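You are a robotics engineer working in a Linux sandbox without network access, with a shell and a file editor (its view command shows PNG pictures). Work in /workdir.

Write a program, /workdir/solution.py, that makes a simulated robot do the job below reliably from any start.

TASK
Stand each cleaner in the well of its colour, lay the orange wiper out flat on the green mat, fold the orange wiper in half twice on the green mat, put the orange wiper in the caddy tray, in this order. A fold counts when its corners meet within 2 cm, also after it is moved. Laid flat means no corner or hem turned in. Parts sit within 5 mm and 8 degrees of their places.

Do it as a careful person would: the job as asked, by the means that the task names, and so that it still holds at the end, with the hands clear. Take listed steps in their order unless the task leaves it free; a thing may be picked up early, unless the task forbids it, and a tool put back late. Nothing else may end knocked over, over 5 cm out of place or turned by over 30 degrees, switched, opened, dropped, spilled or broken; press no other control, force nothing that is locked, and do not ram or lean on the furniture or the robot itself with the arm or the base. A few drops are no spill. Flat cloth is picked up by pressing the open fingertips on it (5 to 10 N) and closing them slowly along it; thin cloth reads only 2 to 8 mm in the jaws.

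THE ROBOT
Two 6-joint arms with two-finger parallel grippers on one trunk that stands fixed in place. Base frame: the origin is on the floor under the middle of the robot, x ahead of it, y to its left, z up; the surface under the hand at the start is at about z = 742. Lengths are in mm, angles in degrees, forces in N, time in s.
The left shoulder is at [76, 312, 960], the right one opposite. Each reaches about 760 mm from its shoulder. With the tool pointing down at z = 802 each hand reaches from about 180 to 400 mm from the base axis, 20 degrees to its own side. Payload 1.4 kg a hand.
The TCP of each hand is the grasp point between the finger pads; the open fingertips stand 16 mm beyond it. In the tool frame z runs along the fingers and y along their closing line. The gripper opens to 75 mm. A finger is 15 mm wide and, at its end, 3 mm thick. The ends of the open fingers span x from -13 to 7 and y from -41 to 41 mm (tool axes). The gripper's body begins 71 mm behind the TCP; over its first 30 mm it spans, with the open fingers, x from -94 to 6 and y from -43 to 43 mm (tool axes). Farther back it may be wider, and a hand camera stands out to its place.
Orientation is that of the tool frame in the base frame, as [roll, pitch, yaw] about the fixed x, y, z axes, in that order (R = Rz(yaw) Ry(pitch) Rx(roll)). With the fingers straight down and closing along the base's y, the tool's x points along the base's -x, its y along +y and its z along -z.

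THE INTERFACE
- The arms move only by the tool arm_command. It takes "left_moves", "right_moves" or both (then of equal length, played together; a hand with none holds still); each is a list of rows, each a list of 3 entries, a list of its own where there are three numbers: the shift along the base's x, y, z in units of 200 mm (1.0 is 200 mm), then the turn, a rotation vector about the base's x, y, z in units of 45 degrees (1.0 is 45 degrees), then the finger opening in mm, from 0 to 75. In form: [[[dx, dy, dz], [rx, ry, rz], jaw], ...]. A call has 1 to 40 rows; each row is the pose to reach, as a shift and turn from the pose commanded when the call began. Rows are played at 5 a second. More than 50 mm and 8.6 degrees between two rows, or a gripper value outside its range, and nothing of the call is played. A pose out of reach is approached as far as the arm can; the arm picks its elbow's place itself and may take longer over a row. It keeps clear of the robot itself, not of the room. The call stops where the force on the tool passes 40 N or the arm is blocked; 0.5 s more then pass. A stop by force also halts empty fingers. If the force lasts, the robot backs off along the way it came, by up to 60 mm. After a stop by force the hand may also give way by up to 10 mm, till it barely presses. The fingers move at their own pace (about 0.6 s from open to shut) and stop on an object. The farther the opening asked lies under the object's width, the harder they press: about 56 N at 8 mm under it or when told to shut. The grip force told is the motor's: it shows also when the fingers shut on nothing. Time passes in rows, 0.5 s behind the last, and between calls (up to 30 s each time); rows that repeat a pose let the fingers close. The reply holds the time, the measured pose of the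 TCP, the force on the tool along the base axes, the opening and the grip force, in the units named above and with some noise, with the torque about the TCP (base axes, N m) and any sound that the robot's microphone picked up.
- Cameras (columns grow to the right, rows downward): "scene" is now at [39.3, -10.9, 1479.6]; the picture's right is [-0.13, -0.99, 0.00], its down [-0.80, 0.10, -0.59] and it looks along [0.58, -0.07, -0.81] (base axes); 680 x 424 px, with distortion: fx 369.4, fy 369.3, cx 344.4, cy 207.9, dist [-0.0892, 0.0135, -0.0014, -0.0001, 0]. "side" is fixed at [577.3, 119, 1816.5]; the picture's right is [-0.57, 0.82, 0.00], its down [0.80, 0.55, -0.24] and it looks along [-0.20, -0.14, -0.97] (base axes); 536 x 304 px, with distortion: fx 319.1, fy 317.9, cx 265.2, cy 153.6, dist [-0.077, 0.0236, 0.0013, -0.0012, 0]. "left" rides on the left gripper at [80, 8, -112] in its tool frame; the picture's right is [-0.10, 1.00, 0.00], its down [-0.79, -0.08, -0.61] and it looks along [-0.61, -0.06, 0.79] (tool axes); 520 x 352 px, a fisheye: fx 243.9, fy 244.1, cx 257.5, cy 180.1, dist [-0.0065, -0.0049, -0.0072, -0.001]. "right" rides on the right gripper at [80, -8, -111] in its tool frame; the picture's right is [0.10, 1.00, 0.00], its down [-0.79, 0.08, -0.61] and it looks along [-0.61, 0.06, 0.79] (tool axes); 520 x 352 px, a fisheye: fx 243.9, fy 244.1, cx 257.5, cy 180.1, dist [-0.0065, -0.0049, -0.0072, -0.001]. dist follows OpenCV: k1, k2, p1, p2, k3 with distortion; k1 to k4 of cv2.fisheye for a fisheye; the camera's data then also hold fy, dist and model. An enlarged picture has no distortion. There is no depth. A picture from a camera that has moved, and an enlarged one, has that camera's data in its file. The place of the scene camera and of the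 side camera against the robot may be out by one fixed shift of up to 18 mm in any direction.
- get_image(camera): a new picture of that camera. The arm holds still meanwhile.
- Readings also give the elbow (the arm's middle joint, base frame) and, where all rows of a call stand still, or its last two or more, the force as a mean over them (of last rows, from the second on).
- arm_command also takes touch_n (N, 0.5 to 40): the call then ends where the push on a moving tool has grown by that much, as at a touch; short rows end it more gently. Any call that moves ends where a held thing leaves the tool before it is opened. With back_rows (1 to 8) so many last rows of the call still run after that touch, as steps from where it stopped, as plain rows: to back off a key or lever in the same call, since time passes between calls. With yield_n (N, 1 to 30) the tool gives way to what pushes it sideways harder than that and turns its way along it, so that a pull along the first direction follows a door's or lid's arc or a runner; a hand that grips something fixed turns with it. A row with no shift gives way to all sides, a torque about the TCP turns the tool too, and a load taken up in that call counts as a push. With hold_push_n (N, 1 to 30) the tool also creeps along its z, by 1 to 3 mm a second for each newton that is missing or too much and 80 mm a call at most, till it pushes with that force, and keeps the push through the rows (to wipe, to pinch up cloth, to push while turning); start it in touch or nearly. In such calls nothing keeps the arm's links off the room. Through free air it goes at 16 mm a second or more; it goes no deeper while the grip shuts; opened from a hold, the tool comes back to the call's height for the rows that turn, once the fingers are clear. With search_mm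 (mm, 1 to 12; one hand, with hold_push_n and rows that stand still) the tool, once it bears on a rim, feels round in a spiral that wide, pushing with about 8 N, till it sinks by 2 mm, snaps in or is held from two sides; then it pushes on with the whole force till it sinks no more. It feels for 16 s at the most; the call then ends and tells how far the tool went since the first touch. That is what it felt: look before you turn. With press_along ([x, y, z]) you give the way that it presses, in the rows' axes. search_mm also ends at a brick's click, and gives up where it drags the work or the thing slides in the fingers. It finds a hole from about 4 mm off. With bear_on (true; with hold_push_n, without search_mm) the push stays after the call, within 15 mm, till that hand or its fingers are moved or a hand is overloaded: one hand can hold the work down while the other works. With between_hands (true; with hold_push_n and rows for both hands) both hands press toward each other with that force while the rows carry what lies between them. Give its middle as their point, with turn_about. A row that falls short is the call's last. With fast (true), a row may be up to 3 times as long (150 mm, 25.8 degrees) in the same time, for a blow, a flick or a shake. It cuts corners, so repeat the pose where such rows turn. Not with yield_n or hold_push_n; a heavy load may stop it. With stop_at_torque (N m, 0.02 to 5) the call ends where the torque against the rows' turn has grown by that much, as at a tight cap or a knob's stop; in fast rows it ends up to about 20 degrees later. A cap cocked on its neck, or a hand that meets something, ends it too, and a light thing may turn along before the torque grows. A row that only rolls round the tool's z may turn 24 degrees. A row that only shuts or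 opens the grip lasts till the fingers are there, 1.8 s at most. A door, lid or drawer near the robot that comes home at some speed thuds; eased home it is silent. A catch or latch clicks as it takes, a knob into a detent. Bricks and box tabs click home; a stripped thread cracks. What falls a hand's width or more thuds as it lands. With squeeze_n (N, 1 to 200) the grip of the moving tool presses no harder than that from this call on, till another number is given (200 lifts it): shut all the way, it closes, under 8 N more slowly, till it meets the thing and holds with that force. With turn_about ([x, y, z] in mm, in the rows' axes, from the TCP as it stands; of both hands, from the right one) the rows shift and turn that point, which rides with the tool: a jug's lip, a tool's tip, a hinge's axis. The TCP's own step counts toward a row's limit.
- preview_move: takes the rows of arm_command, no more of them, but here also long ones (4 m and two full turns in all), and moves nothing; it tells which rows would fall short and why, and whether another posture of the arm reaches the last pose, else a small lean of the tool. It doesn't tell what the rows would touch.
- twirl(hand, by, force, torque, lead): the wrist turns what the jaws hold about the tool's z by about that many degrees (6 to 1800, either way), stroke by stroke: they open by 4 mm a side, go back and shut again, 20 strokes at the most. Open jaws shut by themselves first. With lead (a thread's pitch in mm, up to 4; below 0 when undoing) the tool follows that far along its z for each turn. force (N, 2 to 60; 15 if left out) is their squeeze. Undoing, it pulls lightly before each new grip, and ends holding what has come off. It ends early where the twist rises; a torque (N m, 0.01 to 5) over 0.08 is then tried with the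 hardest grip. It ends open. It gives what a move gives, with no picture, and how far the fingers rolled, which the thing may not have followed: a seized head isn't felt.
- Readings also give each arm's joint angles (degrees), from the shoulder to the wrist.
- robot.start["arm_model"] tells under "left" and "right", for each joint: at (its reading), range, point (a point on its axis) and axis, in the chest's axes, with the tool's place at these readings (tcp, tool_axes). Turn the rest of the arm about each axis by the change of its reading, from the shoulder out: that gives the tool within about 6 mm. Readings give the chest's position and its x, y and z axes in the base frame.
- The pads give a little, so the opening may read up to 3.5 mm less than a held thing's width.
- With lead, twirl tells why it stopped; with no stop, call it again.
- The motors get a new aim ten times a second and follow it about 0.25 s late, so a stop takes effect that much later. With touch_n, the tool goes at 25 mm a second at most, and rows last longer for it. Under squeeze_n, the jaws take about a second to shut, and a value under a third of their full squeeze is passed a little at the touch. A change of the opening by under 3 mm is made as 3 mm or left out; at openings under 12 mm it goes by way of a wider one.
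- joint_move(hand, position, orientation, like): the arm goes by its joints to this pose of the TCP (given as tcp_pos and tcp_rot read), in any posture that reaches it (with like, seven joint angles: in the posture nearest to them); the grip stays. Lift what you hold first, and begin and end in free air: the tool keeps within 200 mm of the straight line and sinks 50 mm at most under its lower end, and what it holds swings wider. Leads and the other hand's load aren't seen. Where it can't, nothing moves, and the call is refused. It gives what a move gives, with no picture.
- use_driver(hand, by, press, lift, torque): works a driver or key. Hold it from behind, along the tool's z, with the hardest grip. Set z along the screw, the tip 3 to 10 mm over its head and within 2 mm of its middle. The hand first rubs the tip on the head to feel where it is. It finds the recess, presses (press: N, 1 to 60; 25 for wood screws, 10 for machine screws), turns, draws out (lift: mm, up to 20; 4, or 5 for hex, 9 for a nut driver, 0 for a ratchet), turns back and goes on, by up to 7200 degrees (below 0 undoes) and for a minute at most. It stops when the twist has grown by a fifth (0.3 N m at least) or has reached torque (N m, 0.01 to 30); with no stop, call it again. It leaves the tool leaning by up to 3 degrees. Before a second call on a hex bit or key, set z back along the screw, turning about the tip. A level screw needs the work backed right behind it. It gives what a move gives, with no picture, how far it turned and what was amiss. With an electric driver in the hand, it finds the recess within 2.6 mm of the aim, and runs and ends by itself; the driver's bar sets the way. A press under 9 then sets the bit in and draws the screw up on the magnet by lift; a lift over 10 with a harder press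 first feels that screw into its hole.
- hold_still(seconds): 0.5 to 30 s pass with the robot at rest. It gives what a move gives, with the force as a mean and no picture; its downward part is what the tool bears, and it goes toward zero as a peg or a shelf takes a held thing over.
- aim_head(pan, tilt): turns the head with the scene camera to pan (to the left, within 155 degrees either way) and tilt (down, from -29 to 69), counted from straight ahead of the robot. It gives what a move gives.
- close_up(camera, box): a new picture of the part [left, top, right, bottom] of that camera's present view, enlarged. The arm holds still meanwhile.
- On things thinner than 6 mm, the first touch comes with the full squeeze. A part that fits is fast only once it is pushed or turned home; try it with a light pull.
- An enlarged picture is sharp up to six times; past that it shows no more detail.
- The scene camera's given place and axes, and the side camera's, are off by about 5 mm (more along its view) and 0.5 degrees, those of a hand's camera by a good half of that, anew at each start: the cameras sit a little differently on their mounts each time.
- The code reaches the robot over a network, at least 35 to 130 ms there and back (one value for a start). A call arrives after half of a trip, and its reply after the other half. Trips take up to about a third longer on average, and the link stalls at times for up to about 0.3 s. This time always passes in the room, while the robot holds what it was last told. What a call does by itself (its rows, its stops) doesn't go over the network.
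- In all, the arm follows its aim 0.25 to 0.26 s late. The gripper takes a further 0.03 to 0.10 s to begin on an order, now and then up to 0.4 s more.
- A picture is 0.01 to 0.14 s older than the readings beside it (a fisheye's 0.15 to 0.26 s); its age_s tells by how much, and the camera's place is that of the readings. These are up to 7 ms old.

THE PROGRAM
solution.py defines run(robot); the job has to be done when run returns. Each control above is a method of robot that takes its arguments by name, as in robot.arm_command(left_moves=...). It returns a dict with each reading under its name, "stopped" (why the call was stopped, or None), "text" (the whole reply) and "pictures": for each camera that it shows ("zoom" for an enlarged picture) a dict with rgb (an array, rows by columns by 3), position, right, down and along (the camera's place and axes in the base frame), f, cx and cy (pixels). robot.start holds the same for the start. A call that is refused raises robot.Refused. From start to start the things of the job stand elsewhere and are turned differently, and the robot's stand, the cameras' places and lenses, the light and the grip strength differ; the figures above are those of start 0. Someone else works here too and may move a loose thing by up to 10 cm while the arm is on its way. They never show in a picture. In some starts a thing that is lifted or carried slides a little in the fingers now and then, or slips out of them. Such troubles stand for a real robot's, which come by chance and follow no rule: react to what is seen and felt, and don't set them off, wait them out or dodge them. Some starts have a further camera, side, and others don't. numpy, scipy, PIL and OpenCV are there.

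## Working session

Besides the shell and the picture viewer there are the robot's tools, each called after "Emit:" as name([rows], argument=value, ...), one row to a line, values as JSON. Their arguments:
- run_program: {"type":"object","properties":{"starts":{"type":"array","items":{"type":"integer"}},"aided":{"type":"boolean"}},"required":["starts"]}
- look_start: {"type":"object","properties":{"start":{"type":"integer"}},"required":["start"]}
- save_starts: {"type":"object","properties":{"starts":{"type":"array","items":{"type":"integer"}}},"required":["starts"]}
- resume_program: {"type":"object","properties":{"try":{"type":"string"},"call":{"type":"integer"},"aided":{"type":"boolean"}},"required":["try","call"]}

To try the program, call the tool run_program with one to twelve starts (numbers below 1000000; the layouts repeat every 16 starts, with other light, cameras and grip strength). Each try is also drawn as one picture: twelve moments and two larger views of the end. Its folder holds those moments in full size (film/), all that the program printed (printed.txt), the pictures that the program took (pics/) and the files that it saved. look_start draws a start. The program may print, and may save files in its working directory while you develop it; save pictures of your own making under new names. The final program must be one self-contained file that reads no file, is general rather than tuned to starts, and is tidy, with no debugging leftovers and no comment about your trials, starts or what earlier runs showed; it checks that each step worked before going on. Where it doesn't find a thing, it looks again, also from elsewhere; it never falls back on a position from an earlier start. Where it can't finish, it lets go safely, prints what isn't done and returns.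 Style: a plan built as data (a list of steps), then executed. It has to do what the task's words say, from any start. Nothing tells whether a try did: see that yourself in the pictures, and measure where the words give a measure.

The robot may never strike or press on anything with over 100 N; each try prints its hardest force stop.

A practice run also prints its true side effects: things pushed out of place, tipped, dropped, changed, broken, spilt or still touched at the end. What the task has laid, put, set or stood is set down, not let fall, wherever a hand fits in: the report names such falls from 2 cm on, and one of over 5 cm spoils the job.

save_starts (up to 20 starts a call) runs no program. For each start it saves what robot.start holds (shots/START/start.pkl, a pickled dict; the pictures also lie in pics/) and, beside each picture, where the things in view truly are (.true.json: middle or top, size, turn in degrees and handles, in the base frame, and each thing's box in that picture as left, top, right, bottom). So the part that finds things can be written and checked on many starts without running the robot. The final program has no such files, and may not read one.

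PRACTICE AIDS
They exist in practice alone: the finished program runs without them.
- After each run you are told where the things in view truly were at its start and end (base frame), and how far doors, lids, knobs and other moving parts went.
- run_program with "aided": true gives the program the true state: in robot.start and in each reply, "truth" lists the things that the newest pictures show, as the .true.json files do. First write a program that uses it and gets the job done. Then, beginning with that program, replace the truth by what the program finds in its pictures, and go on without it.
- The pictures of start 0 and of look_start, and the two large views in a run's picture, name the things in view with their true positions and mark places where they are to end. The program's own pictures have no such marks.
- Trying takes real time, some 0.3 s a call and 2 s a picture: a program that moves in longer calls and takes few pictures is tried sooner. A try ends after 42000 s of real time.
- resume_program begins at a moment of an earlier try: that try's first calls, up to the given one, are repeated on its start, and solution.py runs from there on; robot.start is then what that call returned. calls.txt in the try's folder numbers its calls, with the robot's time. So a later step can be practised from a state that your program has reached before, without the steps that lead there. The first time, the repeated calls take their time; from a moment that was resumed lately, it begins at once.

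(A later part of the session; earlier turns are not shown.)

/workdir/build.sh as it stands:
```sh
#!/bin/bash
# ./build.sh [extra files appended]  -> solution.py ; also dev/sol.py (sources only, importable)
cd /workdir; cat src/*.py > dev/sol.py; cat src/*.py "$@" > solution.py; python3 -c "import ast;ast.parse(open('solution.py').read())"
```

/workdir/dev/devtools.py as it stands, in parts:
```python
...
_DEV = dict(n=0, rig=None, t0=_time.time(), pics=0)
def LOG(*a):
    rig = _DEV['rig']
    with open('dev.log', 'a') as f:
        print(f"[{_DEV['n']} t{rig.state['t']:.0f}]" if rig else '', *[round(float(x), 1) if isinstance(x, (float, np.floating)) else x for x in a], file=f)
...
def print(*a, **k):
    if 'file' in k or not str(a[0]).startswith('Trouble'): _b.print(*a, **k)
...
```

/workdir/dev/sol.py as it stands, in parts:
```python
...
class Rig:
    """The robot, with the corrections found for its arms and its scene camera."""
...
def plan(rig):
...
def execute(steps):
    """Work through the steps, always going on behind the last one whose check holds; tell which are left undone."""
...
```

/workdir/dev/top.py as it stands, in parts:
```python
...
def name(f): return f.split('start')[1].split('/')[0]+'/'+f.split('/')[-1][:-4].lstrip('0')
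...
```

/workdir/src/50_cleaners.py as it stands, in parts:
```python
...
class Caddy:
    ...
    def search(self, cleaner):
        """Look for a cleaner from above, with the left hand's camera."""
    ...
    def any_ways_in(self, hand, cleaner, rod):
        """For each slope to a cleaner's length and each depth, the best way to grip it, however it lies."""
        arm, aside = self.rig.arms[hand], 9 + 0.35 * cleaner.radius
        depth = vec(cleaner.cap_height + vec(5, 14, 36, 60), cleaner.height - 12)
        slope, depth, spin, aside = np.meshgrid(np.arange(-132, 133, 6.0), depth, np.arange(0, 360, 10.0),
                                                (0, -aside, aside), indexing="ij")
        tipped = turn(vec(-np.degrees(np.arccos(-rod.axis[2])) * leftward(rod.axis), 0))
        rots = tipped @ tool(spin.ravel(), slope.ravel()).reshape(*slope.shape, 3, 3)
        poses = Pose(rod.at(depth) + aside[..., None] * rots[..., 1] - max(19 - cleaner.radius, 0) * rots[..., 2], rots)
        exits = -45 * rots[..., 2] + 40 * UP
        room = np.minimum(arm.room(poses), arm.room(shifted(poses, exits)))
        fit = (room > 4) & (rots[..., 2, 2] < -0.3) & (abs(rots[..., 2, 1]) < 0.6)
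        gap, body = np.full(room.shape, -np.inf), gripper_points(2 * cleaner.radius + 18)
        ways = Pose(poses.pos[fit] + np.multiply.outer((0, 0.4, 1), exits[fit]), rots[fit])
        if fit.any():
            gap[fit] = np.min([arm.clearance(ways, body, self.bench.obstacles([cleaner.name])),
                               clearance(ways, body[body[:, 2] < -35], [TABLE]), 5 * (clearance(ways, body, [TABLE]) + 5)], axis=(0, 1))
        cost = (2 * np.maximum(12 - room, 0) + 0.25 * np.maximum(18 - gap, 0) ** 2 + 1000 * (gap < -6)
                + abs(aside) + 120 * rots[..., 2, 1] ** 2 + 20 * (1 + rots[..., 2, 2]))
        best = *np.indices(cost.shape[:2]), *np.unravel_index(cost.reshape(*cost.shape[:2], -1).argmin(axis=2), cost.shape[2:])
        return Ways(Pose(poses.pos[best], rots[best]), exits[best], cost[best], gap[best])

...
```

```bash
cd /workdir && cat src/80_fold.py src/90_plan.py
```

```text
class Folder(Spreader):
    """Folding the flat wiper and putting it in the tray."""

    def __init__(self, bench):
        super().__init__(bench)
        self.aims = {"left": 0.0, "right": 0.0}
        self.lean, self.open_corner = 0.0, None

    def overhang(self, hand, ahead):
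        """How much farther the wiper's edge runs ahead of the fingers that hold it than back from them."""
        picture = self.rig.look(hand)
        cloth = ndimage.binary_opening(wiper_in(picture), iterations=3)
        points = picture.places(np.argwhere(cloth)[:, ::-1], MAT_Z + 3) - self.rig.tip(hand)[:2]
        spans = np.sort(points[(abs(points @ leftward(ahead)) < 45) & (length(points) < 172)] @ ahead)
        if len(spans) < 200:
            raise Trouble(f"the {hand} hand's camera does not show the wiper")
        LOG('overhang', hand, spans[[4, -5]], spans[[4, -5]].sum()); SHOT(picture, 'over', extra=dict(place=self.rig.tip(hand), inward=-SIDE[hand] * leftward(ahead)))  #dev
        return spans[4] + spans[-5] - 3  # the far hem is curled up, and so looks farther

    def take_middles(self, edges):
        """Pinch the side edges in their middles; a hand that misses aims better the next time."""
        ahead = leftward(unit(edges["right"] - edges["left"]))
        self.laid = False
        for depth in (9, 13, 17):
            if self.pinch(self.stances({
                    hand: Hold(edge + self.aims[hand] * ahead - depth * SIDE[hand] * leftward(ahead),
                               heading(ahead) - 90 * SIDE[hand], 3, 49, period=360, roll=-0.2 * (hand == "right"))
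                    for hand, edge in edges.items() if not self.holds([hand])})):
                break
        if not self.holds():
            raise Trouble("the fingers have missed the wiper")
        overhangs = {hand: self.overhang(hand, ahead) for hand in HANDS}
        self.aims = {hand: np.clip(self.aims[hand] + 0.18 * np.clip(overhangs[hand], -25, 25), -8, 8) for hand in HANDS}
        LOG('AIMS', self.aims)  #dev
        if max(map(abs, overhangs.values())) > 14:
            raise Trouble("the fingers have missed the middle of the wiper")

    def fold_once(self):
        """Lift the wiper along its middle, so that its halves hang side by side, and draw it down onto the mat.

        The right hand keeps its end of the crease for the next fold."""
        rig, corners, y = self.rig, self.outline().quad(0), self.bench.mat[1]
        # It is mostly the far hem that is curled and so looks short.
        self.take_middles({hand: near + (0.15 * length(far - near) + 0.35 * WIPER_SIZE) * unit(far - near)
                           for hand, (near, far) in (("left", corners[:1:-1]), ("right", corners[:2]))})
        gap, run = length(rig.tip("left") - rig.tip("right")), np.clip(self.bench.tray[0][0] - 245, 52, 70)
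        leans = {hand: lean_of(rig.pose(hand)) for hand in HANDS}

        def leg(ahead, height, tilt=0):
            return {hand: Pose(vec(333 + ahead, np.clip(-200, y - 25, y + 12) + SIDE[hand] * gap / 2, MAT_Z + height),
                               turn([0, tilt, 0]) @ tool(-90 * SIDE[hand], leans[hand])) for hand in HANDS}

        self.lead([{hand: Pose(at_height(rig.tip(hand), MAT_Z + 160), rig.pose(hand).rot) for hand in HANDS},
                   leg(-125, 160), leg(-125, 138)], 22, self.HEM)
        rig.wait(0.6)
        JAWS(self, 'hang')  #dev
        if not self.holds():
            raise Trouble("the wiper has slipped out of the fingers")
        self.lead([leg(-92, 115), leg(-43, 79, 8), leg(21, 27, 25), leg(run, 17, 25)], 22, self.HEM)
        JAWS(self, 'laid')  #dev
        self.last_held, self.lean = [rig.tip(hand)[:2] for hand in HANDS], leans["right"]
        self.leave_crease("left")

    def leave_crease(self, hand):
        tip, rot = self.rig.tip(hand), self.rig.pose(hand).rot
        self.rig.stand({hand: [15, 30]})
        self.lead([{hand: Pose(tip + shift, rot)} for shift in ([22, 0, 9], [30, 0, 53])], 20)
        self.bench.park(hand)

    def fold_again(self):
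        """Lead the right end of the crease, low and on a half circle, to its left end: the fold rolls along behind it."""
        rig, corner, (goal, start) = self.rig, self.outline().quad(0)[3], self.last_held
        centre, radius, left = (goal + start) / 2, length(goal - start) / 2, unit(goal - start)

        def leg(swing, reach, height, tilt=-25):
            azimuth = heading(left) - swing
            return {"right": Pose(at_height(centre - reach * radius * toward(azimuth), MAT_Z + height),
                                  turn(vec(tilt * toward(azimuth), 0)) @ tool(azimuth, self.lean))}

        self.lead([leg(4, 1, 40, 5), leg(15, 0.97, 48, -15)] + [leg(swing, 0.95, 40) for swing in range(30, 151, 15)]
                  + [leg(160, 0.98, 32), leg(169, 1, 22)], 16, (0, 1, 0))
        if not self.holds(["right"]):
            raise Trouble("the wiper has slipped out of the fingers")
        TAG('swung')  #dev
        # The upper corners still stand out over the hem. They move to the left as much as the crease moves ahead.
        offsets = (self.outline().points - corner) @ np.array([leftward(left), left]).T
        offsets = offsets[offsets[:, 0] > offsets[:, 0].max() - 12]
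        short, long = np.clip(offsets[np.argmax(offsets.sum(axis=1))], (0, -65), (55, -5)) + [3, -6]
        LOG('short', short, 'long', long); HAND('right')  #dev
        end = shifted(rig.pose("right"), -vec((long + 1.06 * short) * left + short * leftward(left), 0))
        rig.settle({"right": self.bench.aloft("right", tip_of(end), end.rot)})
        VIEW(self, 'laid'); HAND('right')  #dev
        self.leave_crease("right")
        self.open_corner = corner

    def lip(self, hand):
        """The end of the hand's lower finger."""
        pose = self.rig.pose(hand)
        return pose.pos + pose.rot @ vec(0, SIDE[hand] * self.rig.width(hand) / 2, 16)

    @staticmethod
    def scoop(hand, place, height, way, roll=55, opening=30):
        """The pose that puts the lip over a place, with the hand rolled so that its fingers point one way."""
        rot = turn(vec(-roll * leftward(way), 0)) @ tool(heading(way) + 90 * SIDE[hand], 0)
        return Pose(at_height(place, MAT_Z + height) - rot @ vec(0, SIDE[hand] * opening / 2, 16), rot)

    def is_half(self):
        shape = self.outline()
        corners = shape.quad(0)
        sides, cuts = length(np.roll(corners, -1, axis=0) - corners), length(shape.nearest(corners) - corners)
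        LOG('half?', sides, cuts)  #dev
        return (self.holds(["right"]) and 0.45 < shape.share < 0.53
                and all(abs(sides - [150, 294, 147, 298]) < [11, 16, 10, 9]) and all(cuts[[0, 3]] < [12, 18]))

    def is_quarter(self):
        shape = self.outline()
        corners = shape.quad(0)
        sides, cuts = length(np.roll(corners, -1, axis=0) - corners), length(shape.nearest(corners) - corners)
        LOG('quarter?', sides, cuts, self.open_corner is not None and corners[3] - self.open_corner)  #dev
        return (self.open_corner is not None and length(corners[3] - self.open_corner) < 18
                and 0.22 < shape.share < 0.27 and abs(sides - 148).max() < 14 and cuts[3] < 11)

    def is_stowed(self):
        (tray, yaw), rig = self.bench.tray, self.rig
        picture = rig.look_at("scene", at_height(tray + 190 * toward(yaw + vec(45, 135, 225, 315)), FLOOR_Z))
        points = picture.places(outline(largest(wiper_in(picture))), FLOOR_Z + 20)
        SHOT(picture, 'tray', extra=dict(mat=self.bench.mat, border=points, tray=self.bench.tray)); DIST('== tray 0.0', self.bench)  #dev
        return len(points) > 40 and abs((points - tray) @ toward(yaw + vec(0, 90)).T).max() < 104

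    def gather(self, edge, inward):
        """Slip the right hand's lip under the round crease, and shut the fingers on it."""
        rig, hand = self.rig, "right"
        self.bench.travel({hand: self.scoop(hand, edge - 16 * inward, 28, inward)}, {hand: 36})
        rig.settle({hand: self.scoop(hand, edge - 10 * inward, 12, inward, opening=36)})
        self.press([hand], 3)
        floor = self.lip(hand)[2] - 2.4
        self.slide({hand: edge + 11 * inward + (rig.tip(hand) - self.lip(hand))[:2]}, 3)
        jaws = [30, 24, 18, 13, 0, 0]
        track = [self.scoop(hand, edge + depth * inward, floor - MAT_Z + height, inward, opening=jaw)
                 for depth, height, jaw in zip((12, 13, 13, 13, 13, 13), (3, 4, 5, 6, 7, 7), jaws)]
        rig.play({hand: list(map(rig.arms[hand].told, track))}, {hand: jaws})
        rig.move({hand: self.scoop(hand, edge + 8 * inward, 14, inward, 15, 0)}, 10)

    def stow(self):
        """Take the folded wiper by its last crease, swing it round and draw it over the rim into the tray."""
        rig, shape = self.rig, self.outline()
        corners = shape.quad(0)
        way = leftward(unit(corners[0] - corners[1]))
        self.gather(shape.nearest(corners[:2].mean(axis=0)), -way)
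        PEEK(self, 'taken', 'right')  #dev
        if not self.holds(["right"]):
            raise Trouble("the fingers have missed the crease")
        (tray, yaw), rot = self.bench.tray, rig.pose("right").rot
        across, grip = toward(yaw + 90), rig.tip("right")[:2]
        pivot = grip + max(grip[1] - self.bench.mat[1] - 58, -100) * way + 12 * leftward(way)
        legs = [(pivot + 113 * toward(heading(way) + swivel - 6), 16, min(swivel, 165)) for swivel in range(0, 193, 24)]
        legs += [(tray + left * across + near * leftward(across), height, 165)
                 for left, near, height in ((-135, 9, 40), (-35, 9, 48), (22, 6, 28), (53, 4, 14))]
        for place, height, swivel in legs:
            self.lead([{"right": Pose(at_height(place, MAT_Z + height), turn(swivel * UP) @ rot)}], 16)
            if height == 48: VIEW(self, 'tow', pivot + [0, 70 + 3 * height]); JAWS(self, 'tow'); HAND('right')  #dev
        rig.stand({"right": [14, 26]})
        self.raise_hands(["right"], 50)
        self.bench.park("right")


# ----------------------------------------------------------------- the plan

# A step is done when its check holds. Its actions are tried so many times at most, and recover follows any trouble.
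Step = namedtuple("Step", "name actions check tries recover")


def plan(rig):
    bench = Bench(rig)
    caddy, wiper = Caddy(bench), Folder(bench)
    return [
        Step("find the green mat", [bench.find_mat], lambda: bench.mat is not None, 3, bench.stand_back),
        Step("find the caddy", [caddy.survey], lambda: caddy.row is not None, 3, bench.stand_back),
        Step("true up the arms", [bench.true_arms], lambda: not bench.untrue, 4, bench.stand_back),
        Step("stand each cleaner in the well of its colour", [caddy.fill], caddy.is_full, 12, bench.stand_back),
        Step("lay the wiper out flat on the mat", [wiper.spread], wiper.is_flat, 32, wiper.let_go),
        Step("fold the wiper in half", [wiper.fold_once], wiper.is_half, 20, wiper.let_go),
        Step("fold the wiper in half again", [wiper.fold_again], wiper.is_quarter, 12, wiper.let_go),
        Step("put the wiper in the tray", [caddy.is_full, wiper.stow], wiper.is_stowed, 8, wiper.let_go),
    ]


def attempt(action):
    """Run an action; tell whether it went without trouble and did not answer no."""
    try:
        return action() in (None, True)
    except Trouble as trouble:
        print(f"Trouble: {trouble}.")
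        LOG('TROUBLE', trouble); [HAND(h, 'trouble') for h in HANDS]; SHOT(_DEV['rig'].look('scene'), 'trouble'); TAG('trouble')  #dev
        return False


def execute(steps):
    """Work through the steps, always going on behind the last one whose check holds; tell which are left undone."""
    tries, now = [0] * len(steps), 0
    while now < len(steps) and tries[now] < steps[now].tries:
        tries[now] += 1
        BEGIN(steps[now])  #dev
        if all(map(attempt, [*steps[now].actions, steps[now].check])):
            now += 1
        else:
            attempt(steps[now].recover)
            now = next((k + 1 for k in range(now, -1, -1) if attempt(steps[k].check)), 0)
    return steps[now:]


def run(robot):
    for step in execute(plan(Rig(robot))):
        print(f"Not done: {step.name}.")
```

```bash
cd /workdir && cat > dev/expC.py <<'EOF'

def run2(robot):
    for cam in ('scene', 'left', 'right'):
        r = robot.get_image(camera=cam); robot.start.setdefault('pictures', {})[cam] = r['pictures'][cam]
        robot.start.update({k: v for k, v in r.items() if k != 'pictures'})
        for t in r.get('truth', []): _DEV.setdefault('truth', {})[t['name']] = t
    _DEV.setdefault('truth', {})
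    LOG('LEFT', [s.name for s in execute(plan(Rig(robot))[:4])])
EOF
./build.sh dev/devtools.py dev/setup.py dev/expC.py; sed -n 144,152p runs/107_start216/calls.txt | cut -c1-120
```

```text
144 190.1 s get_image
145 193.3 s arm_command
146 193.4 s close_up
147 193.7 s close_up
148 194.7 s close_up
149 196.1 s close_up
150 196.4 s close_up
151 197.5 s close_up
152 211.7 s get_image
```

Emit:
resume_program(try="107_start216", call=148, aided=true)

```text
start 216: the program ran to its end; ended at 582 s after 140 calls; force stops 0; side effects: none; picture: runs/108_start216/film.png
truly, at the start (base frame, mm): contact cleaner can middle [688.0, 130.0, 802.0], turned 134.0 degrees; alcohol bottle middle [607.0, 211.0, 790.0], turned -26.0 degrees; swab tube middle [502.0, 162.0, 785.0], turned -116.0 degrees; grease pen middle [617.0, 310.0, 795.0], turned -88.0 degrees; orange wiper middle [334.0, -63.0, 764.0], its own corners [[382.0, 26.0, 750.0], [389.0, -71.0, 743.0], [308.0, -124.0, 743.0], [319.0, 15.0, 789.0]], 21% lying open; green mat top [360.0, -95.0, 742.0], turned 90.0 degrees; caddy tray top [294.0, 230.0, 744.0], turned 90.0 degrees; blue lead middle [294.0, 533.0, 743.0]; black lead middle [294.0, 431.0, 743.0]; brown lead middle [294.0, 635.0, 743.0]; blue plug middle [422.0, 509.0, 746.0], turned -90.0 degrees; black plug middle [422.0, 455.0, 746.0], turned -90.0 degrees; blue plug middle [422.0, 557.0, 746.0], turned -90.0 degrees; black plug middle [422.0, 407.0, 746.0], turned -90.0 degrees; brown plug middle [422.0, 611.0, 746.0], turned -90.0 degrees; brown plug middle [422.0, 659.0, 746.0], turned -90.0 degrees
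truly, at the end (base frame, mm): contact cleaner can middle [717.0, 210.0, 762.0], turned 157.0 degrees; alcohol bottle middle [424.0, 244.0, 795.0], turned -95.0 degrees; swab tube middle [424.0, 197.0, 790.0], turned -115.0 degrees; grease pen middle [424.0, 156.0, 800.0], turned -106.0 degrees; orange wiper middle [334.0, -63.0, 764.0], its own corners [[382.0, 26.0, 750.0], [389.0, -71.0, 743.0], [308.0, -124.0, 743.0], [319.0, 15.0, 789.0]], 21% lying open; green mat top [360.0, -95.0, 742.0], turned 90.0 degrees; caddy tray top [294.0, 230.0, 744.0], turned 90.0 degrees; blue lead middle [294.0, 533.0, 743.0]; blue work t-shirt middle [374.0, -616.0, 786.0], its own corners (two of the hem, then the upper outer ends) [[472.0, -659.0, 742.0], [440.0, -640.0, 741.0], [470.0, -576.0, 770.0], [470.0, -591.0, 744.0]], the middle of its top edge [315.0, -595.0, 819.0], 12% lying open; black lead middle [294.0, 431.0, 743.0]; blue plug middle [422.0, 509.0, 746.0], turned -90.0 degrees; black plug middle [422.0, 455.0, 746.0], turned -90.0 degrees; blue plug middle [422.0, 557.0, 746.0], turned -90.0 degrees; black plug middle [422.0, 407.0, 746.0], turned -90.0 degrees; brown lead middle [294.0, 635.0, 743.0]; brown plug middle [422.0, 611.0, 746.0], turned -90.0 degrees
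```

```bash
cd /workdir && grep -v -E "closer|survey (blue|green|yellow)|fallen\?" runs/108_start216/dev.log | cut -c1-200 | head -40; sed -n 262,330p src/50_cleaners.py
```

```text
[7 t197] survey red None Rod(top=array([748.2, 274.5, 762. ]), axis=array([-0.4, -0.9,  0. ])) err [0.7 1.1 0. ] tilt 90
[22 t215] left 6 errors [ 0.   0.1 -1.2 -2.3 -0.6  0.9 -0.7  1.5 -0.   0.3  0.9 -1.  -0.6 -0.2 -0.   0.   0.4] 1.0
[36 t234] right 6 errors [ 0.7  0.1 -0.5 -1.1 -0.2  1.3  1.   1.3  0.7 -0.4 -0.3 -1.   0.3 -0.5 -0.6  0.3 -0.5] 0.7
[42 t239] survey red None Rod(top=array([748.1, 274. , 762. ]), axis=array([-0.4, -0.9,  0. ])) err [0.6 0.6 0. ] tilt 90
[42 t239]    rescue left 5270 1472 slope -90 4 gaps -60.2 -9.4 [(-112, 0), (0, 0)]
[42 t239]    rescue left 2739 119 slope -90 4 gaps -60.2 7.3 [(-112, 0), (45, 0)]
[42 t239]    rescue left 2684 93 slope -90 4 gaps -60.2 20.1 [(-112, 0), (90, 0)]
[42 t239]    rescue left 3134 179 slope 108 4 gaps -66.5 0.0 [(68, 16), (-45, 17)]
[42 t239]    rescue left 4507 241 slope 114 3 gaps -67.1 -21.5 [(68, 21), (0, 24)]
[42 t239]    rescue left 2849 150 slope -90 4 gaps -60.2 -0.5 [(-112, 0), (-135, 0)]
[42 t239]    rescue left 2662 72 slope -90 4 gaps -60.2 20.1 [(-112, 0), (-90, 0)]
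[42 t239]    rescue left 2816 119 slope -90 4 gaps -60.2 -0.3 [(-112, 0), (-45, 0)]
[42 t239] TROUBLE a cleaner is not to be seen, or no hand has room to take it
[42 t239] trouble left tip [301.1 490.8 945.6] az -0.6 lean -0.1 roll -0.0 F [-0.1, -0.7, -1.5] w 74.4 0.1
[42 t239] trouble right tip [ 297.7 -492.3  944.1] az 0.2 lean -0.5 roll 0.1 F [1.6, -0.6, 0.6] w 74.9 0.1
[47 t239] survey red None Rod(top=array([748.2, 274.5, 762. ]), axis=array([-0.4, -0.9,  0. ])) err [0.7 1.2 0. ] tilt 90
[50 t239] survey red None Rod(top=array([748.2, 274. , 762. ]), axis=array([-0.4, -0.9,  0. ])) err [0.7 0.6 0. ] tilt 90
[50 t239]    rescue left 5271 1472 slope -90 4 gaps -60.2 -9.4 [(-112, 0), (0, 0)]
[50 t239]    rescue left 2739 119 slope -90 4 gaps -60.2 7.4 [(-112, 0), (45, 0)]
[50 t239]    rescue left 2684 93 slope -90 4 gaps -60.2 20.1 [(-112, 0), (90, 0)]
[50 t239]    rescue left 3134 180 slope 108 4 gaps -66.5 0.0 [(68, 16), (-45, 17)]
[50 t239]    rescue left 4506 240 slope 114 3 gaps -67.1 -21.5 [(68, 21), (0, 24)]
[50 t239]    rescue left 2850 150 slope -90 4 gaps -60.2 -0.6 [(-112, 0), (-135, 0)]
[50 t239]    rescue left 2662 72 slope -90 4 gaps -60.2 20.1 [(-112, 0), (-90, 0)]
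[50 t239]    rescue left 2817 119 slope -90 4 gaps -60.2 -0.4 [(-112, 0), (-45, 0)]
[50 t239] TROUBLE a cleaner is not to be seen, or no hand has room to take it
[50 t239] trouble left tip [301.1 490.8 945.6] az -0.6 lean -0.1 roll -0.0 F [-0.1, -0.7, -1.5] w 74.4 0.1
[50 t239] trouble right tip [ 297.7 -492.3  944.1] az 0.2 lean -0.5 roll 0.1 F [1.6, -0.6, 0.6] w 74.9 0.1
[55 t239] survey red None Rod(top=array([748.1, 274.5, 762. ]), axis=array([-0.4, -0.9,  0. ])) err [0.7 1.2 0. ] tilt 90
[58 t239] survey red None Rod(top=array([748.1, 274.5, 762. ]), axis=array([-0.4, -0.9,  0. ])) err [0.7 1.2 0. ] tilt 90
[58 t239]    rescue left 5270 1472 slope -90 4 gaps -60.2 -9.4 [(-112, 0), (0, 0)]
[58 t239]    rescue left 2738 119 slope -90 4 gaps -60.2 7.4 [(-112, 0), (45, 0)]
[58 t239]    rescue left 2683 93 slope -90 4 gaps -60.2 20.1 [(-112, 0), (90, 0)]
[58 t239]    rescue left 3133 179 slope 108 4 gaps -66.5 0.0 [(68, 16), (-45, 17)]
[58 t239]    rescue left 4506 241 slope 114 3 gaps -67.1 -21.5 [(68, 21), (0, 24)]
[58 t239]    rescue left 2849 150 slope -90 4 gaps -60.2 -0.5 [(-112, 0), (-135, 0)]
[58 t239]    rescue left 2662 72 slope -90 4 gaps -60.2 20.1 [(-112, 0), (-90, 0)]
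[58 t239]    rescue left 2816 119 slope -90 4 gaps -60.2 -0.3 [(-112, 0), (-45, 0)]
[58 t239] TROUBLE a cleaner is not to be seen, or no hand has room to take it
[58 t239] trouble left tip [301.1 490.8 945.6] az -0.6 lean -0.1 roll -0.0 F [-0.1, -0.7, -1.5] w 74.4 0.1
        if fallen:
            self.fallen[cleaner] = fallen
            self.bench.things[cleaner.name] = Link(fallen.at(8), fallen.at(cleaner.height - 8), cleaner.radius)
        return bool(upright or fallen)

    def search(self, cleaner):
        """Look for a cleaner from above, with the left hand's camera."""
        for ahead, left, azimuth in ((80, 60, -70), (80, -60, 60), (100, 0, 0), (-110, 40, -60)):
            self.bench.travel({"left": self.bench.aloft("left", at_height(self.row.at(ahead, left), 940), tool(azimuth, -10))},
                              {"left": 75})
            self.rig.wait(0.5)
            if self.locate(cleaner, "left", self.rig.look("left")):
                return

    def survey(self):
        """Look for the caddy and the cleaners with the scene camera."""
        bench = self.bench
        area = at_height(bench.on_mat(vec(-60, -60, 450, 450), vec(-120, 560, -120, 560)), 800.0)
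        picture = self.rig.look_at("scene", area)
        row = sight_wells(picture, self.row or Row(vec(bench.on_mat(60, 320), RIM_Z), bench.mat_yaw), 120,
                          CLEANERS, [(cleaner, self.seat(cleaner)) for cleaner in self.seated])
        if row is None and len(self.seated) < 2:
            raise Trouble("the caddy is not to be seen")
        row = row or self.row
        self.row = Row(vec(strike(picture.pos, row.middle - picture.pos, RIM_Z), RIM_Z), row.yaw)
        bench.tray = self.row.at(-131, -2)[:2], row.yaw
        for name, (ahead, left, half, top) in self.PARTS.items():
            bench.things[name] = Block(self.row.at(ahead, left)[:2], row.yaw, half, TABLE_Z, top)
        for cleaner in CLEANERS:
            self.locate(cleaner, "scene", picture)
        SHOT(picture, 'survey', marks=[self.row.well(c) for c in CLEANERS] + [r.top for r in self.rods.values()])  #dev

    def ways_in(self, hand, cleaner, rod, opening, rise, others):
        """All ways to grip an upright cleaner: poses, exits, a cost, and the gaps to the fixed and the other things."""
        lean, depth, azimuth, slant = np.meshgrid(self.LEANS, self.DEPTHS + cleaner.cap_height, self.AZIMUTHS,
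                                                  self.SLANTS, indexing="ij")
        poses = Pose(rod.top - depth[..., None] * UP, tool(azimuth.ravel(), lean.ravel()).reshape(*lean.shape, 3, 3))
        back = slant * np.tan(np.radians(np.clip(lean, 0, 48)))
        exits = (depth + 40)[..., None] * at_height(-back[..., None] * toward(azimuth), 1.0)
        arm = self.rig.arms[hand]
        room = np.min([arm.room(shifted(poses, shift)) for shift in (0, exits, rise * UP)], axis=0)
        reached = room > 3
        cost = np.where(reached, 2 * np.maximum(12 - room, 0) + 0.2 * abs(lean) + 2 * np.maximum(-lean, 0)
                        + 3 * (depth.max() > depth) + 0.04 * abs(wrap(azimuth - arm.bearing(rod.top))) + 1 - slant, np.inf)
        ways = Pose(poses.pos[reached] + np.multiply.outer((0, 0.45, 1), exits[reached]), poses.rot[reached])
        groups = {"fixed": [TABLE, *self.bench.obstacles([other.name for other in self.rods])], **others}
        gaps = {name: np.full(cost.shape, np.inf) for name in groups}
        for name, group in groups.items():
            if reached.any():
                gaps[name][reached] = clearance(ways, gripper_points(opening), group).min(axis=0)
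        return Ways(poses, exits, cost, gaps)

    def blindness(self, hand, cleaner, poses, post):
        """A cost for how far a post hides a cleaner's well from the camera of the hand that brings the cleaner."""
        well = self.row.well(cleaner)
        eyes = placed(poses, self.rig.mounts[hand].pos[None]) + (RIM_Z - FLOOR_Z) * UP
        gap = post.distance(well + (eyes - well) * np.linspace(0.05, 0.8, 16)[:, None]).min(axis=-1)
        return 300 * np.clip(0.9 - gap / cleaner.radius, 0, 1) ** 2

    def choose(self):
        """The transfer with which the safest order of all that are still to be made begins, after its cost."""
        waiting = [cleaner for cleaner in self.rods if cleaner not in self.seated]
        options, blind = {}, {}
        for cleaner, hand in itertools.product(waiting, HANDS):
            others = {(other, seated): [self.post(other, self.seat(other) if seated else self.rods[other])]
                      for other in self.rods for seated in (False, True) if other != cleaner}
            options[cleaner, hand] = (
                self.ways_in(hand, cleaner, self.rods[cleaner], 2 * cleaner.radius + 18, 20, others),
                self.ways_in(hand, cleaner, self.seat(cleaner), 2 * cleaner.radius + 8, 50, others))
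```

```bash
cd /workdir && cat > dev/fall.py <<'EOF'
import glob,re,numpy as np
mats={0:(410,-145),1:(360,-245),2:(410,-245),3:(360,-195),4:(360,-195),10:(360,-195),13:(360,-195),5:(410,-145),7:(410,-145),15:(410,-145),6:(360,-145),8:(360,-95),9:(410,-195),11:(360,-45),12:(360,-45),14:(410,-95)}
n=0;byrun={}
for f in sorted(glob.glob('/workdir/runs/*/dev.log')):
    s=open(f).read(); name=f.split('/')[-2]
    if ' order ' not in s: continue
    if 'on purpose' in s: continue
    byrun.setdefault(name[:3],[0,0]); byrun[name[:3]][0]+=1
    m=re.search(r'survey (\w+) None (Rod\(top=array\(\[(.*?)\]\), axis=array\(\[(.*?)\]\)|None)',s)
    if m:
        byrun[name[:3]][1]+=1
        print(name,mats[int(name.split('start')[1])%16],m.group(1),m.group(3),m.group(4),'SEATED' in s)
print(byrun)
EOF
python dev/fall.py
```

```text
102_start201 (410, -195) red 688.6, 318.7, 762.   0.6, -0.8,  0.  False
107_start209 (360, -245) blue None None True
107_start214 (360, -145) blue 533.8, 193.7, 758.2  0.7, -0.7,  0.  True
107_start216 (360, -95) red 748.8, 273.1, 762.  -0.4, -0.9,  0.  False
107_start219 (360, -45) blue 513.9, 104.4, 758.2 0.2, 1. , 0.  True
{'015': [6, 0], '016': [12, 0], '017': [12, 0], '042': [12, 0], '049': [12, 0], '050': [12, 0], '084': [12, 0], '100': [12, 0], '102': [12, 1], '107': [12, 4]}
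```

```bash
cd /workdir && cat > dev/fall.py <<'EOF'
import glob,re,numpy as np
for f in sorted(glob.glob('/workdir/runs/*/dev.log')):
    s=open(f).read(); name=f.split('/')[-2]
    if ' order ' not in s: continue
    if 'on purpose' in s: continue
    s0=s.split('SEATED')[0]
    t=re.findall(r'TROUBLE (.*)',s0)
    if t: print(name,'SEATED' in s,len(t),t[0][:110])
EOF
python dev/fall.py
```

```text
015_start0 False 1 the alcohol bottle is not to be seen in the hand
015_start1 False 7 a move ended early: stopped in row 12 (left hand): the force on the tool passed its limit at 47 N (the reading
015_start10 False 7 a move ended early: stopped in row 8 (left hand): the force on the tool passed its limit at 40 N (the readings
015_start11 False 1 the grease pen does not go into its well
015_start14 False 1 the alcohol bottle is not to be seen in the hand
015_start3 False 1 the alcohol bottle is not to be seen in the hand
016_start0 False 1 the wells are not where they were
016_start1 False 1 the alcohol bottle does not go into its well
016_start10 False 2 a move ended early: stopped in row 4 (left hand): the held thing left the tool; the commanded pose is now the 
016_start11 False 1 the wells are not where they were
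016_start14 False 1 the alcohol bottle does not go into its well
016_start15 False 1 the wells are not where they were
016_start2 False 1 the wells are not where they were
016_start3 False 1 the alcohol bottle does not go into its well
016_start5 False 4 a move ended early: stopped in row 7 (left hand): the held thing left the tool; the commanded pose is now the 
016_start8 False 1 the contact cleaner can does not go into its well
016_start9 False 1 the alcohol bottle does not go into its well
017_start1 False 4 the grease pen does not go into its well
017_start10 False 7 the grease pen does not go into its well
017_start13 False 7 the grease pen does not go into its well
017_start14 False 7 the grease pen does not go into its well
017_start15 False 7 the grease pen does not go into its well
017_start2 False 4 the contact cleaner can does not go into its well
017_start3 False 6 the grease pen does not go into its well
017_start4 False 7 the grease pen does not go into its well
017_start5 False 3 the swab tube does not go into its well
017_start6 False 6 the swab tube does not go into its well
017_start7 False 7 the grease pen does not go into its well
017_start9 False 5 the swab tube does not go into its well
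042_start1 False 3 a move ended early: stopped in row 10 (left hand): the held thing left the tool; the commanded pose is now the
042_start11 True 1 a move ended early: stopped in row 7 (left hand): the held thing left the tool; the commanded pose is now the 
042_start8 True 1 a move ended early: stopped in row 5 (left hand): the held thing left the tool; the commanded pose is now the 
049_start16 True 3 a move ended early: stopped in row 5 (left hand): the held thing left the tool; the commanded pose is now the 
050_start34 True 1 a move ended early: stopped in row 5 (right hand): the held thing left the tool; the commanded pose is now the
050_start38 True 1 a move ended early: stopped in row 6 (left hand): the held thing left the tool; the commanded pose is now the 
084_start136 True 1 the contact cleaner can does not go into its well
084_start139 False 1 a move ended early: stopped in row 4 (left hand): the held thing left the tool; the commanded pose is now the 
100_start190 True 1 the alcohol bottle does not go into its well
100_start194 False 12 the swab tube has been moved
102_start201 False 12 a move ended early: stopped in row 6 (left hand): the held thing left the tool; the commanded pose is now the 
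107_start209 True 3 a move ended early: stopped in row 2 (left hand): the held thing left the tool; the commanded pose is now the 
107_start214 True 3 a move ended early: stopped in row 5 (left hand): the held thing left the tool; the commanded pose is now the 
107_start216 False 12 a move ended early: stopped in row 6 (left hand): the held thing left the tool; the commanded pose is now the 
107_start219 True 1 a move ended early: stopped in row 5 (left hand): the held thing left the tool; the commanded pose is now the 
```

```bash
cd /workdir && sed -i 's/(abs(rots\[..., 2, 1\]) < 0.6)/(abs(rots[..., 2, 1]) < 0.7)/' src/50_cleaners.py && sed -i 's/\[:4\])\])/[:3] + [STEP4(robot)])])/' dev/expC.py && cat > dev/expC.py <<'EOF'

def run2(robot):
    for cam in ('scene', 'left', 'right'):
        r = robot.get_image(camera=cam); robot.start.setdefault('pictures', {})[cam] = r['pictures'][cam]
        robot.start.update({k: v for k, v in r.items() if k != 'pictures'})
        for t in r.get('truth', []): _DEV.setdefault('truth', {})[t['name']] = t
    _DEV.setdefault('truth', {})
    p = plan(Rig(robot))
    LOG('LEFT', [s.name for s in execute(p[:3] + [p[3]._replace(tries=4)])])
EOF
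./build.sh dev/devtools.py dev/setup.py dev/expC.py
```

```text
(no output)
```

Emit:
resume_program(try="107_start216", call=148, aided=true)

```text
start 216: the program ran to its end; ended at 446 s after 130 calls; force stops 0; side effects: none; picture: runs/109_start216/film.png
truly, at the start (base frame, mm): contact cleaner can middle [688.0, 130.0, 802.0], turned 134.0 degrees; alcohol bottle middle [607.0, 211.0, 790.0], turned -26.0 degrees; swab tube middle [502.0, 162.0, 785.0], turned -116.0 degrees; grease pen middle [617.0, 310.0, 795.0], turned -88.0 degrees; orange wiper middle [334.0, -63.0, 764.0], its own corners [[382.0, 26.0, 750.0], [389.0, -71.0, 743.0], [308.0, -124.0, 743.0], [319.0, 15.0, 789.0]], 21% lying open; green mat top [360.0, -95.0, 742.0], turned 90.0 degrees; caddy tray top [294.0, 230.0, 744.0], turned 90.0 degrees; blue lead middle [294.0, 533.0, 743.0]; black lead middle [294.0, 431.0, 743.0]; brown lead middle [294.0, 635.0, 743.0]; blue plug middle [422.0, 509.0, 746.0], turned -90.0 degrees; black plug middle [422.0, 455.0, 746.0], turned -90.0 degrees; blue plug middle [422.0, 557.0, 746.0], turned -90.0 degrees; black plug middle [422.0, 407.0, 746.0], turned -90.0 degrees; brown plug middle [422.0, 611.0, 746.0], turned -90.0 degrees; brown plug middle [422.0, 659.0, 746.0], turned -90.0 degrees
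truly, at the end (base frame, mm): contact cleaner can middle [424.0, 299.0, 807.0], turned -35.0 degrees; alcohol bottle middle [424.0, 244.0, 795.0], turned -95.0 degrees; swab tube middle [424.0, 197.0, 790.0], turned -115.0 degrees; grease pen middle [424.0, 156.0, 800.0], turned -106.0 degrees; orange wiper middle [332.0, -62.0, 762.0], its own corners [[393.0, 16.0, 746.0], [392.0, -67.0, 743.0], [309.0, -123.0, 743.0], [320.0, 16.0, 771.0]], 22% lying open; green mat top [360.0, -95.0, 742.0], turned 90.0 degrees; caddy tray top [294.0, 230.0, 744.0], turned 90.0 degrees; blue lead middle [294.0, 533.0, 743.0]; blue work t-shirt middle [374.0, -616.0, 786.0], its own corners (two of the hem, then the upper outer ends) [[472.0, -659.0, 742.0], [440.0, -640.0, 741.0], [470.0, -576.0, 770.0], [470.0, -591.0, 744.0]], the middle of its top edge [315.0, -595.0, 819.0], 12% lying open; black lead middle [294.0, 431.0, 743.0]; blue plug middle [422.0, 509.0, 746.0], turned -90.0 degrees; black plug middle [422.0, 455.0, 746.0], turned -90.0 degrees; blue plug middle [422.0, 557.0, 746.0], turned -90.0 degrees; black plug middle [422.0, 407.0, 746.0], turned -90.0 degrees; brown lead middle [294.0, 635.0, 743.0]; brown plug middle [422.0, 611.0, 746.0], turned -90.0 degrees
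```

```bash
cd /workdir && grep -v -E "closer|survey (blue|green|yellow)|fallen\?|rescue left [0-9]{3,4} |rescue right|trouble |fit|foot" runs/109_start216/dev.log | cut -c1-200 | head -40
```

```text
[7 t197] survey red None Rod(top=array([749.1, 273.9, 762. ]), axis=array([-0.4, -0.9,  0. ])) err [0.9 0.9 0. ] tilt 90
[22 t215] left 6 errors [ 0.3  0.3 -0.5 -2.6 -0.8  0.8 -0.3  1.6  0.1  0.3  0.5 -0.6 -0.7 -0.1  0.   0.2  0.6] 1.1
[36 t234] right 6 errors [ 1.2 -0.1 -0.2 -1.2 -0.1  1.3  1.2  1.   0.3 -0.8 -1.  -0.  -0.1 -0.2 -0.5  0.6 -0.4] 0.8
[42 t239] survey red None Rod(top=array([749.2, 274. , 762. ]), axis=array([-0.4, -0.9,  0. ])) err [1.1 0.9 0. ] tilt 90
[50 t277]   at grip [727.  161.  761.2] left tip [727.8 160.9 762. ] az -112.2 lean -0.3 roll 38.1 F [-7.2, 2.0, 4.1] w 62.4 0.0
[51 t280]   gripped left tip [726.2 160.5 758.2] az -112.0 lean 0.5 roll 37.9 F [3.0, -0.4, 2.3] w 44.4 56.3
[54 t287]   stop: stopped in row 23 (left hand): the held thing left the tool; the commanded pose is now the measured one
[54 t287]   text: heard: thud
[54 t287] TROUBLE a move ended early: stopped in row 23 (left hand): the held thing left the tool; the commanded pose is now the measured one
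[61 t290] survey red None Rod(top=array([279.6, 295.6, 766. ]), axis=array([ 0.2, -1. ,  0. ])) err [-1.3 -2.   0. ] tilt 90
[65 t290] survey red None Rod(top=array([279.5, 298.6, 766. ]), axis=array([ 0.2, -1. ,  0. ])) err [-1.3  1.   0. ] tilt 90
[65 t290]    rescue left 12 0 slope -48 0 gaps 32.7 37.1 [(-80, 42), (90, -48)]
[65 t290]    rescue left 12 0 slope -48 0 gaps 32.7 47.0 [(-80, 42), (90, -48)]
[65 t290]    rescue left 92 92 slope -90 0 gaps 42.4 51.8 [(-80, 0), (90, 0)]
[65 t290]    rescue left 72 72 slope -90 0 gaps 42.4 51.8 [(-80, 0), (-90, 0)]
[68 t330]   at grip [287.2 254.9 755.6] left tip [288.4 255.  755.5] az -79.8 lean 42.2 roll 0.3 F [-0.2, 0.7, 1.6] w 62.2 0.0
[69 t333]   gripped left tip [287.8 254.  755. ] az -79.8 lean 42.4 roll 0.0 F [1.2, 1.3, 0.9] w 43.0 54.7
[73 t343]   stop: stopped in row 17 (left hand): the held thing left the tool; the commanded pose is now the measured one
[73 t343] TROUBLE a move ended early: stopped in row 17 (left hand): the held thing left the tool; the commanded pose is now the measured one
[79 t347] survey red None Rod(top=array([298.9,  58.9, 762. ]), axis=array([0., 1., 0.])) err [  4.4  -0.8 -18. ] tilt 108
[83 t347] survey red None Rod(top=array([298.9,  58.9, 762. ]), axis=array([0., 1., 0.])) err [  4.3  -0.7 -18. ] tilt 108
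[83 t347]    rescue left 21 0 slope 60 1 gaps 16.9 19.2 [(-92, -30), (-70, 60)]
[83 t347]    rescue left 21 0 slope 60 1 gaps 16.9 21.2 [(-92, -30), (-60, 60)]
[83 t347]    rescue left 93 92 slope 90 0 gaps 32.3 37.1 [(-92, 0), (-90, 0)]
[83 t347]    rescue left 72 72 slope 90 0 gaps 32.3 37.1 [(-92, 0), (90, 0)]
[86 t386]   at grip [301.1 109.9 749.9] left tip [301.2 109.7 750.7] az -91.9 lean -29.8 roll 2.2 F [-0.8, -0.6, 0.1] w 61.7 0.0
[87 t389]   gripped left tip [302.2 109.7 749.3] az -91.9 lean -29.8 roll 2.3 F [0.2, -2.0, 1.5] w 41.5 55.8
[92 t399]    lower 8.6 [-1.2, 1.9, 5.6]
[93 t401]    lower -0.4 [1.6, -0.2, -0.4]
[93 t401]   set down [309.3 196.2 818. ] left tip [311.3 192.8 817.9] az -70.6 lean 61.3 roll 0.3 F [1.6, -0.2, -0.4] w 40.8 51.4
[99 t407] survey red [291.5 244.1 865.1] None err [-0.2  2.  -3.4] tilt 0
[99 t407] order red l c6 lean4 az-10/-90 |
[103 t412]   before [ 3.  -0.4  4.4] 99.2
[105 t415]   at grip [295.4 243.5 813.5] left tip [296.2 244.7 813.7] az -9.8 lean 4.2 roll 0.3 F [0.7, -1.2, 0.6] w 61.0 0.0
[106 t418]   gripped left tip [296.7 245.9 812.6] az -9.5 lean 4.4 roll 0.2 F [-0.5, 0.1, -0.6] w 43.0 54.9
[110 t425]   rings [ 2.2 -0.7  2.8] err [ 2.8  0.1 -0.3] tilt 0
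[117 t430]    FOOT [0.8 1.1 2.3]
[118 t432]    lower 7.1 [1.4, -0.3, -1.1]
[119 t434]    lower 11.5 [-0.8, 0.8, 0.1]
[120 t436]    lower 16.2 [-0.4, 0.9, 2.8]
```

```bash
cd /workdir/dev && cat qerr.py && python qerr.py 102 107 | cut -c1-220
```

```text
import sys, re, glob, numpy as np, ast
for r in sys.argv[1:]:
    for f in sorted(glob.glob(f'../runs/{r}_start*/dev.log')):
        name = f.split('/')[2].replace('_start', '/'); line = None; order = None; got = False
        for l in open(f):
            m = re.search(r'== (quarter|tray) [\d.]+ C (\[\[.*?\]\])', l)
            if m:
                c = np.array(ast.literal_eval(m.group(2)))
                d = max(np.linalg.norm(a - b) for a in c for b in c)
                if m.group(1) == 'quarter':
                    if line: print(line)
                    order = np.argsort(c[:, 2], kind='stable'); got = False
                    line = f"{name} Q{d:2.0f} " + ' '.join(','.join(map(str, p)) for p in (c[order] - c[order[0]])[1:]).ljust(30)
                elif line and ' T' not in line:
                    line += f" T{d:2.0f} " + ' '.join(','.join(map(str, p)) for p in ((c[order] - c[order[0]]) * [-1, -1, 1])[1:])
            m = re.search(r'quarter\? \[(.*?)\] \[(.*?)\] \[(.*?)\]', l)
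            if m and line and not got:
                got = True; s, cu, o = (np.array(g.split(), float) for g in m.groups())
                line += f" s {s.round().astype(int)} c {cu[3]:2.0f} o {o[0]:3.0f},{o[1]:3.0f}"
        if line: print(line)
102/196 Q13 -3,-1,1 -2,7,2 -2,-6,4         s [147 148 148 154] c  4 o   6, 10 T12 0,1,3 5,3,4 6,-7,7
102/197 Q12 4,3,2 2,3,4 4,8,8              s [138 149 153 144] c  6 o   1,  6
102/197 Q17 2,-3,4 -2,7,5 0,0,17           s [147 148 144 150] c  1 o   7,  5 T17 2,-1,6 3,5,7 6,0,16
102/198 Q12 -2,-6,1 -1,-9,8 0,2,10         s [150 148 147 138] c  3 o   6,  1 T13 1,-3,1 2,-9,7 5,3,11
102/200 Q14 0,3,1 -3,-6,10 -2,-2,14        s [154 156 149 137] c  1 o   5,  1
102/200 Q26 1,-19,1 -1,7,3 -2,-9,5         s [152 153 156 130] c  0 o   4, -5
102/202 Q10 1,0,3 -3,2,5 -6,-6,5           s [146 148 148 150] c  4 o   7,  6 T10 2,1,5 1,3,7 4,-4,8
102/203 Q12 2,0,2 7,10,2 3,8,7             s [152 150 156 151] c  8 o   3, 11 T17 2,1,1 15,2,4 15,4,7
102/204 Q20 -1,-1,1 -3,6,3 -2,-11,14       s [145 149 147 148] c  2 o   5,  6 T18 2,1,1 2,5,3 6,-7,16
102/205 Q12 0,6,3 -3,6,5 -4,10,6           s [152 152 145 151] c  1 o   9,  4 T 7 0,1,2 -3,2,4 -4,2,5
102/206 Q19 1,-1,8 -2,6,10 -3,-1,19        s [148 150 148 148] c  4 o   6,  8 T21 3,-4,11 5,3,12 10,-1,19
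102/207 Q13 1,5,1 2,9,4 1,10,8             s [147 149 150 150] c  3 o   5,  5 T 9 2,2,1 4,6,4 3,3,8
107/208 Q11 -1,-4,1 -1,6,5 -2,-2,9         s [147 148 148 152] c  3 o   6,  8 T 9 1,-1,2 3,5,7 2,-1,9
107/209 Q 9 2,4,1 1,3,4 -1,5,8             s [147 154 150 149] c  5 o   5,  8 T 9 2,2,1 2,2,5 -1,0,9
107/210 Q17 -4,1,1 -10,11,9 -11,2,9        s [147 152 157 153] c  5 o   2, 11 T12 -1,2,2 0,4,11 8,-1,9
107/211 Q16 -2,-2,0 -6,3,5 -5,-7,13        s [142 150 151 147] c  2 o   4,  7 T13 1,1,1 0,3,4 -1,-7,11
107/212 Q17 -2,-1,1 -10,1,9 -2,-14,9       s [147 153 156 151] c  4 o   5,  4 T17 1,0,2 0,0,9 10,-12,6
107/213 Q17 1,-4,0 2,8,12 2,5,14           s [152 150 148 149] c  3 o   6,  5 T11 1,-1,-1 3,6,7 0,-1,7
107/214 Q17 -1,1,2 -8,-4,11 -6,3,16        s [147 155 149 140] c  3 o   4,  1 T14 1,0,1 -3,-2,12 -2,-2,14
107/215 Q29 5,-6,1 -5,0,21 -1,-6,28        s [144 151 152 148] c  7 o  -2, -1 T24 4,-3,1 2,2,15 6,-4,23
107/217 Q37 -19,-6,2 -8,18,7 -26,21,17     s [146 157 154 139] c  0 o   2,  1 T32 3,-28,4 10,-6,6 0,2,15
107/218 Q13 -1,5,2 0,0,2 -1,-8,4           s [147 154 149 143] c  2 o   4,  6 T 9 1,2,9 2,0,3 3,1,7
107/219 Q28 -9,-12,0 5,3,4 -10,5,22        s [148 154 154 140] c  2 o   2,  3 T21 -4,-2,0 4,2,2 -4,-6,20
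```

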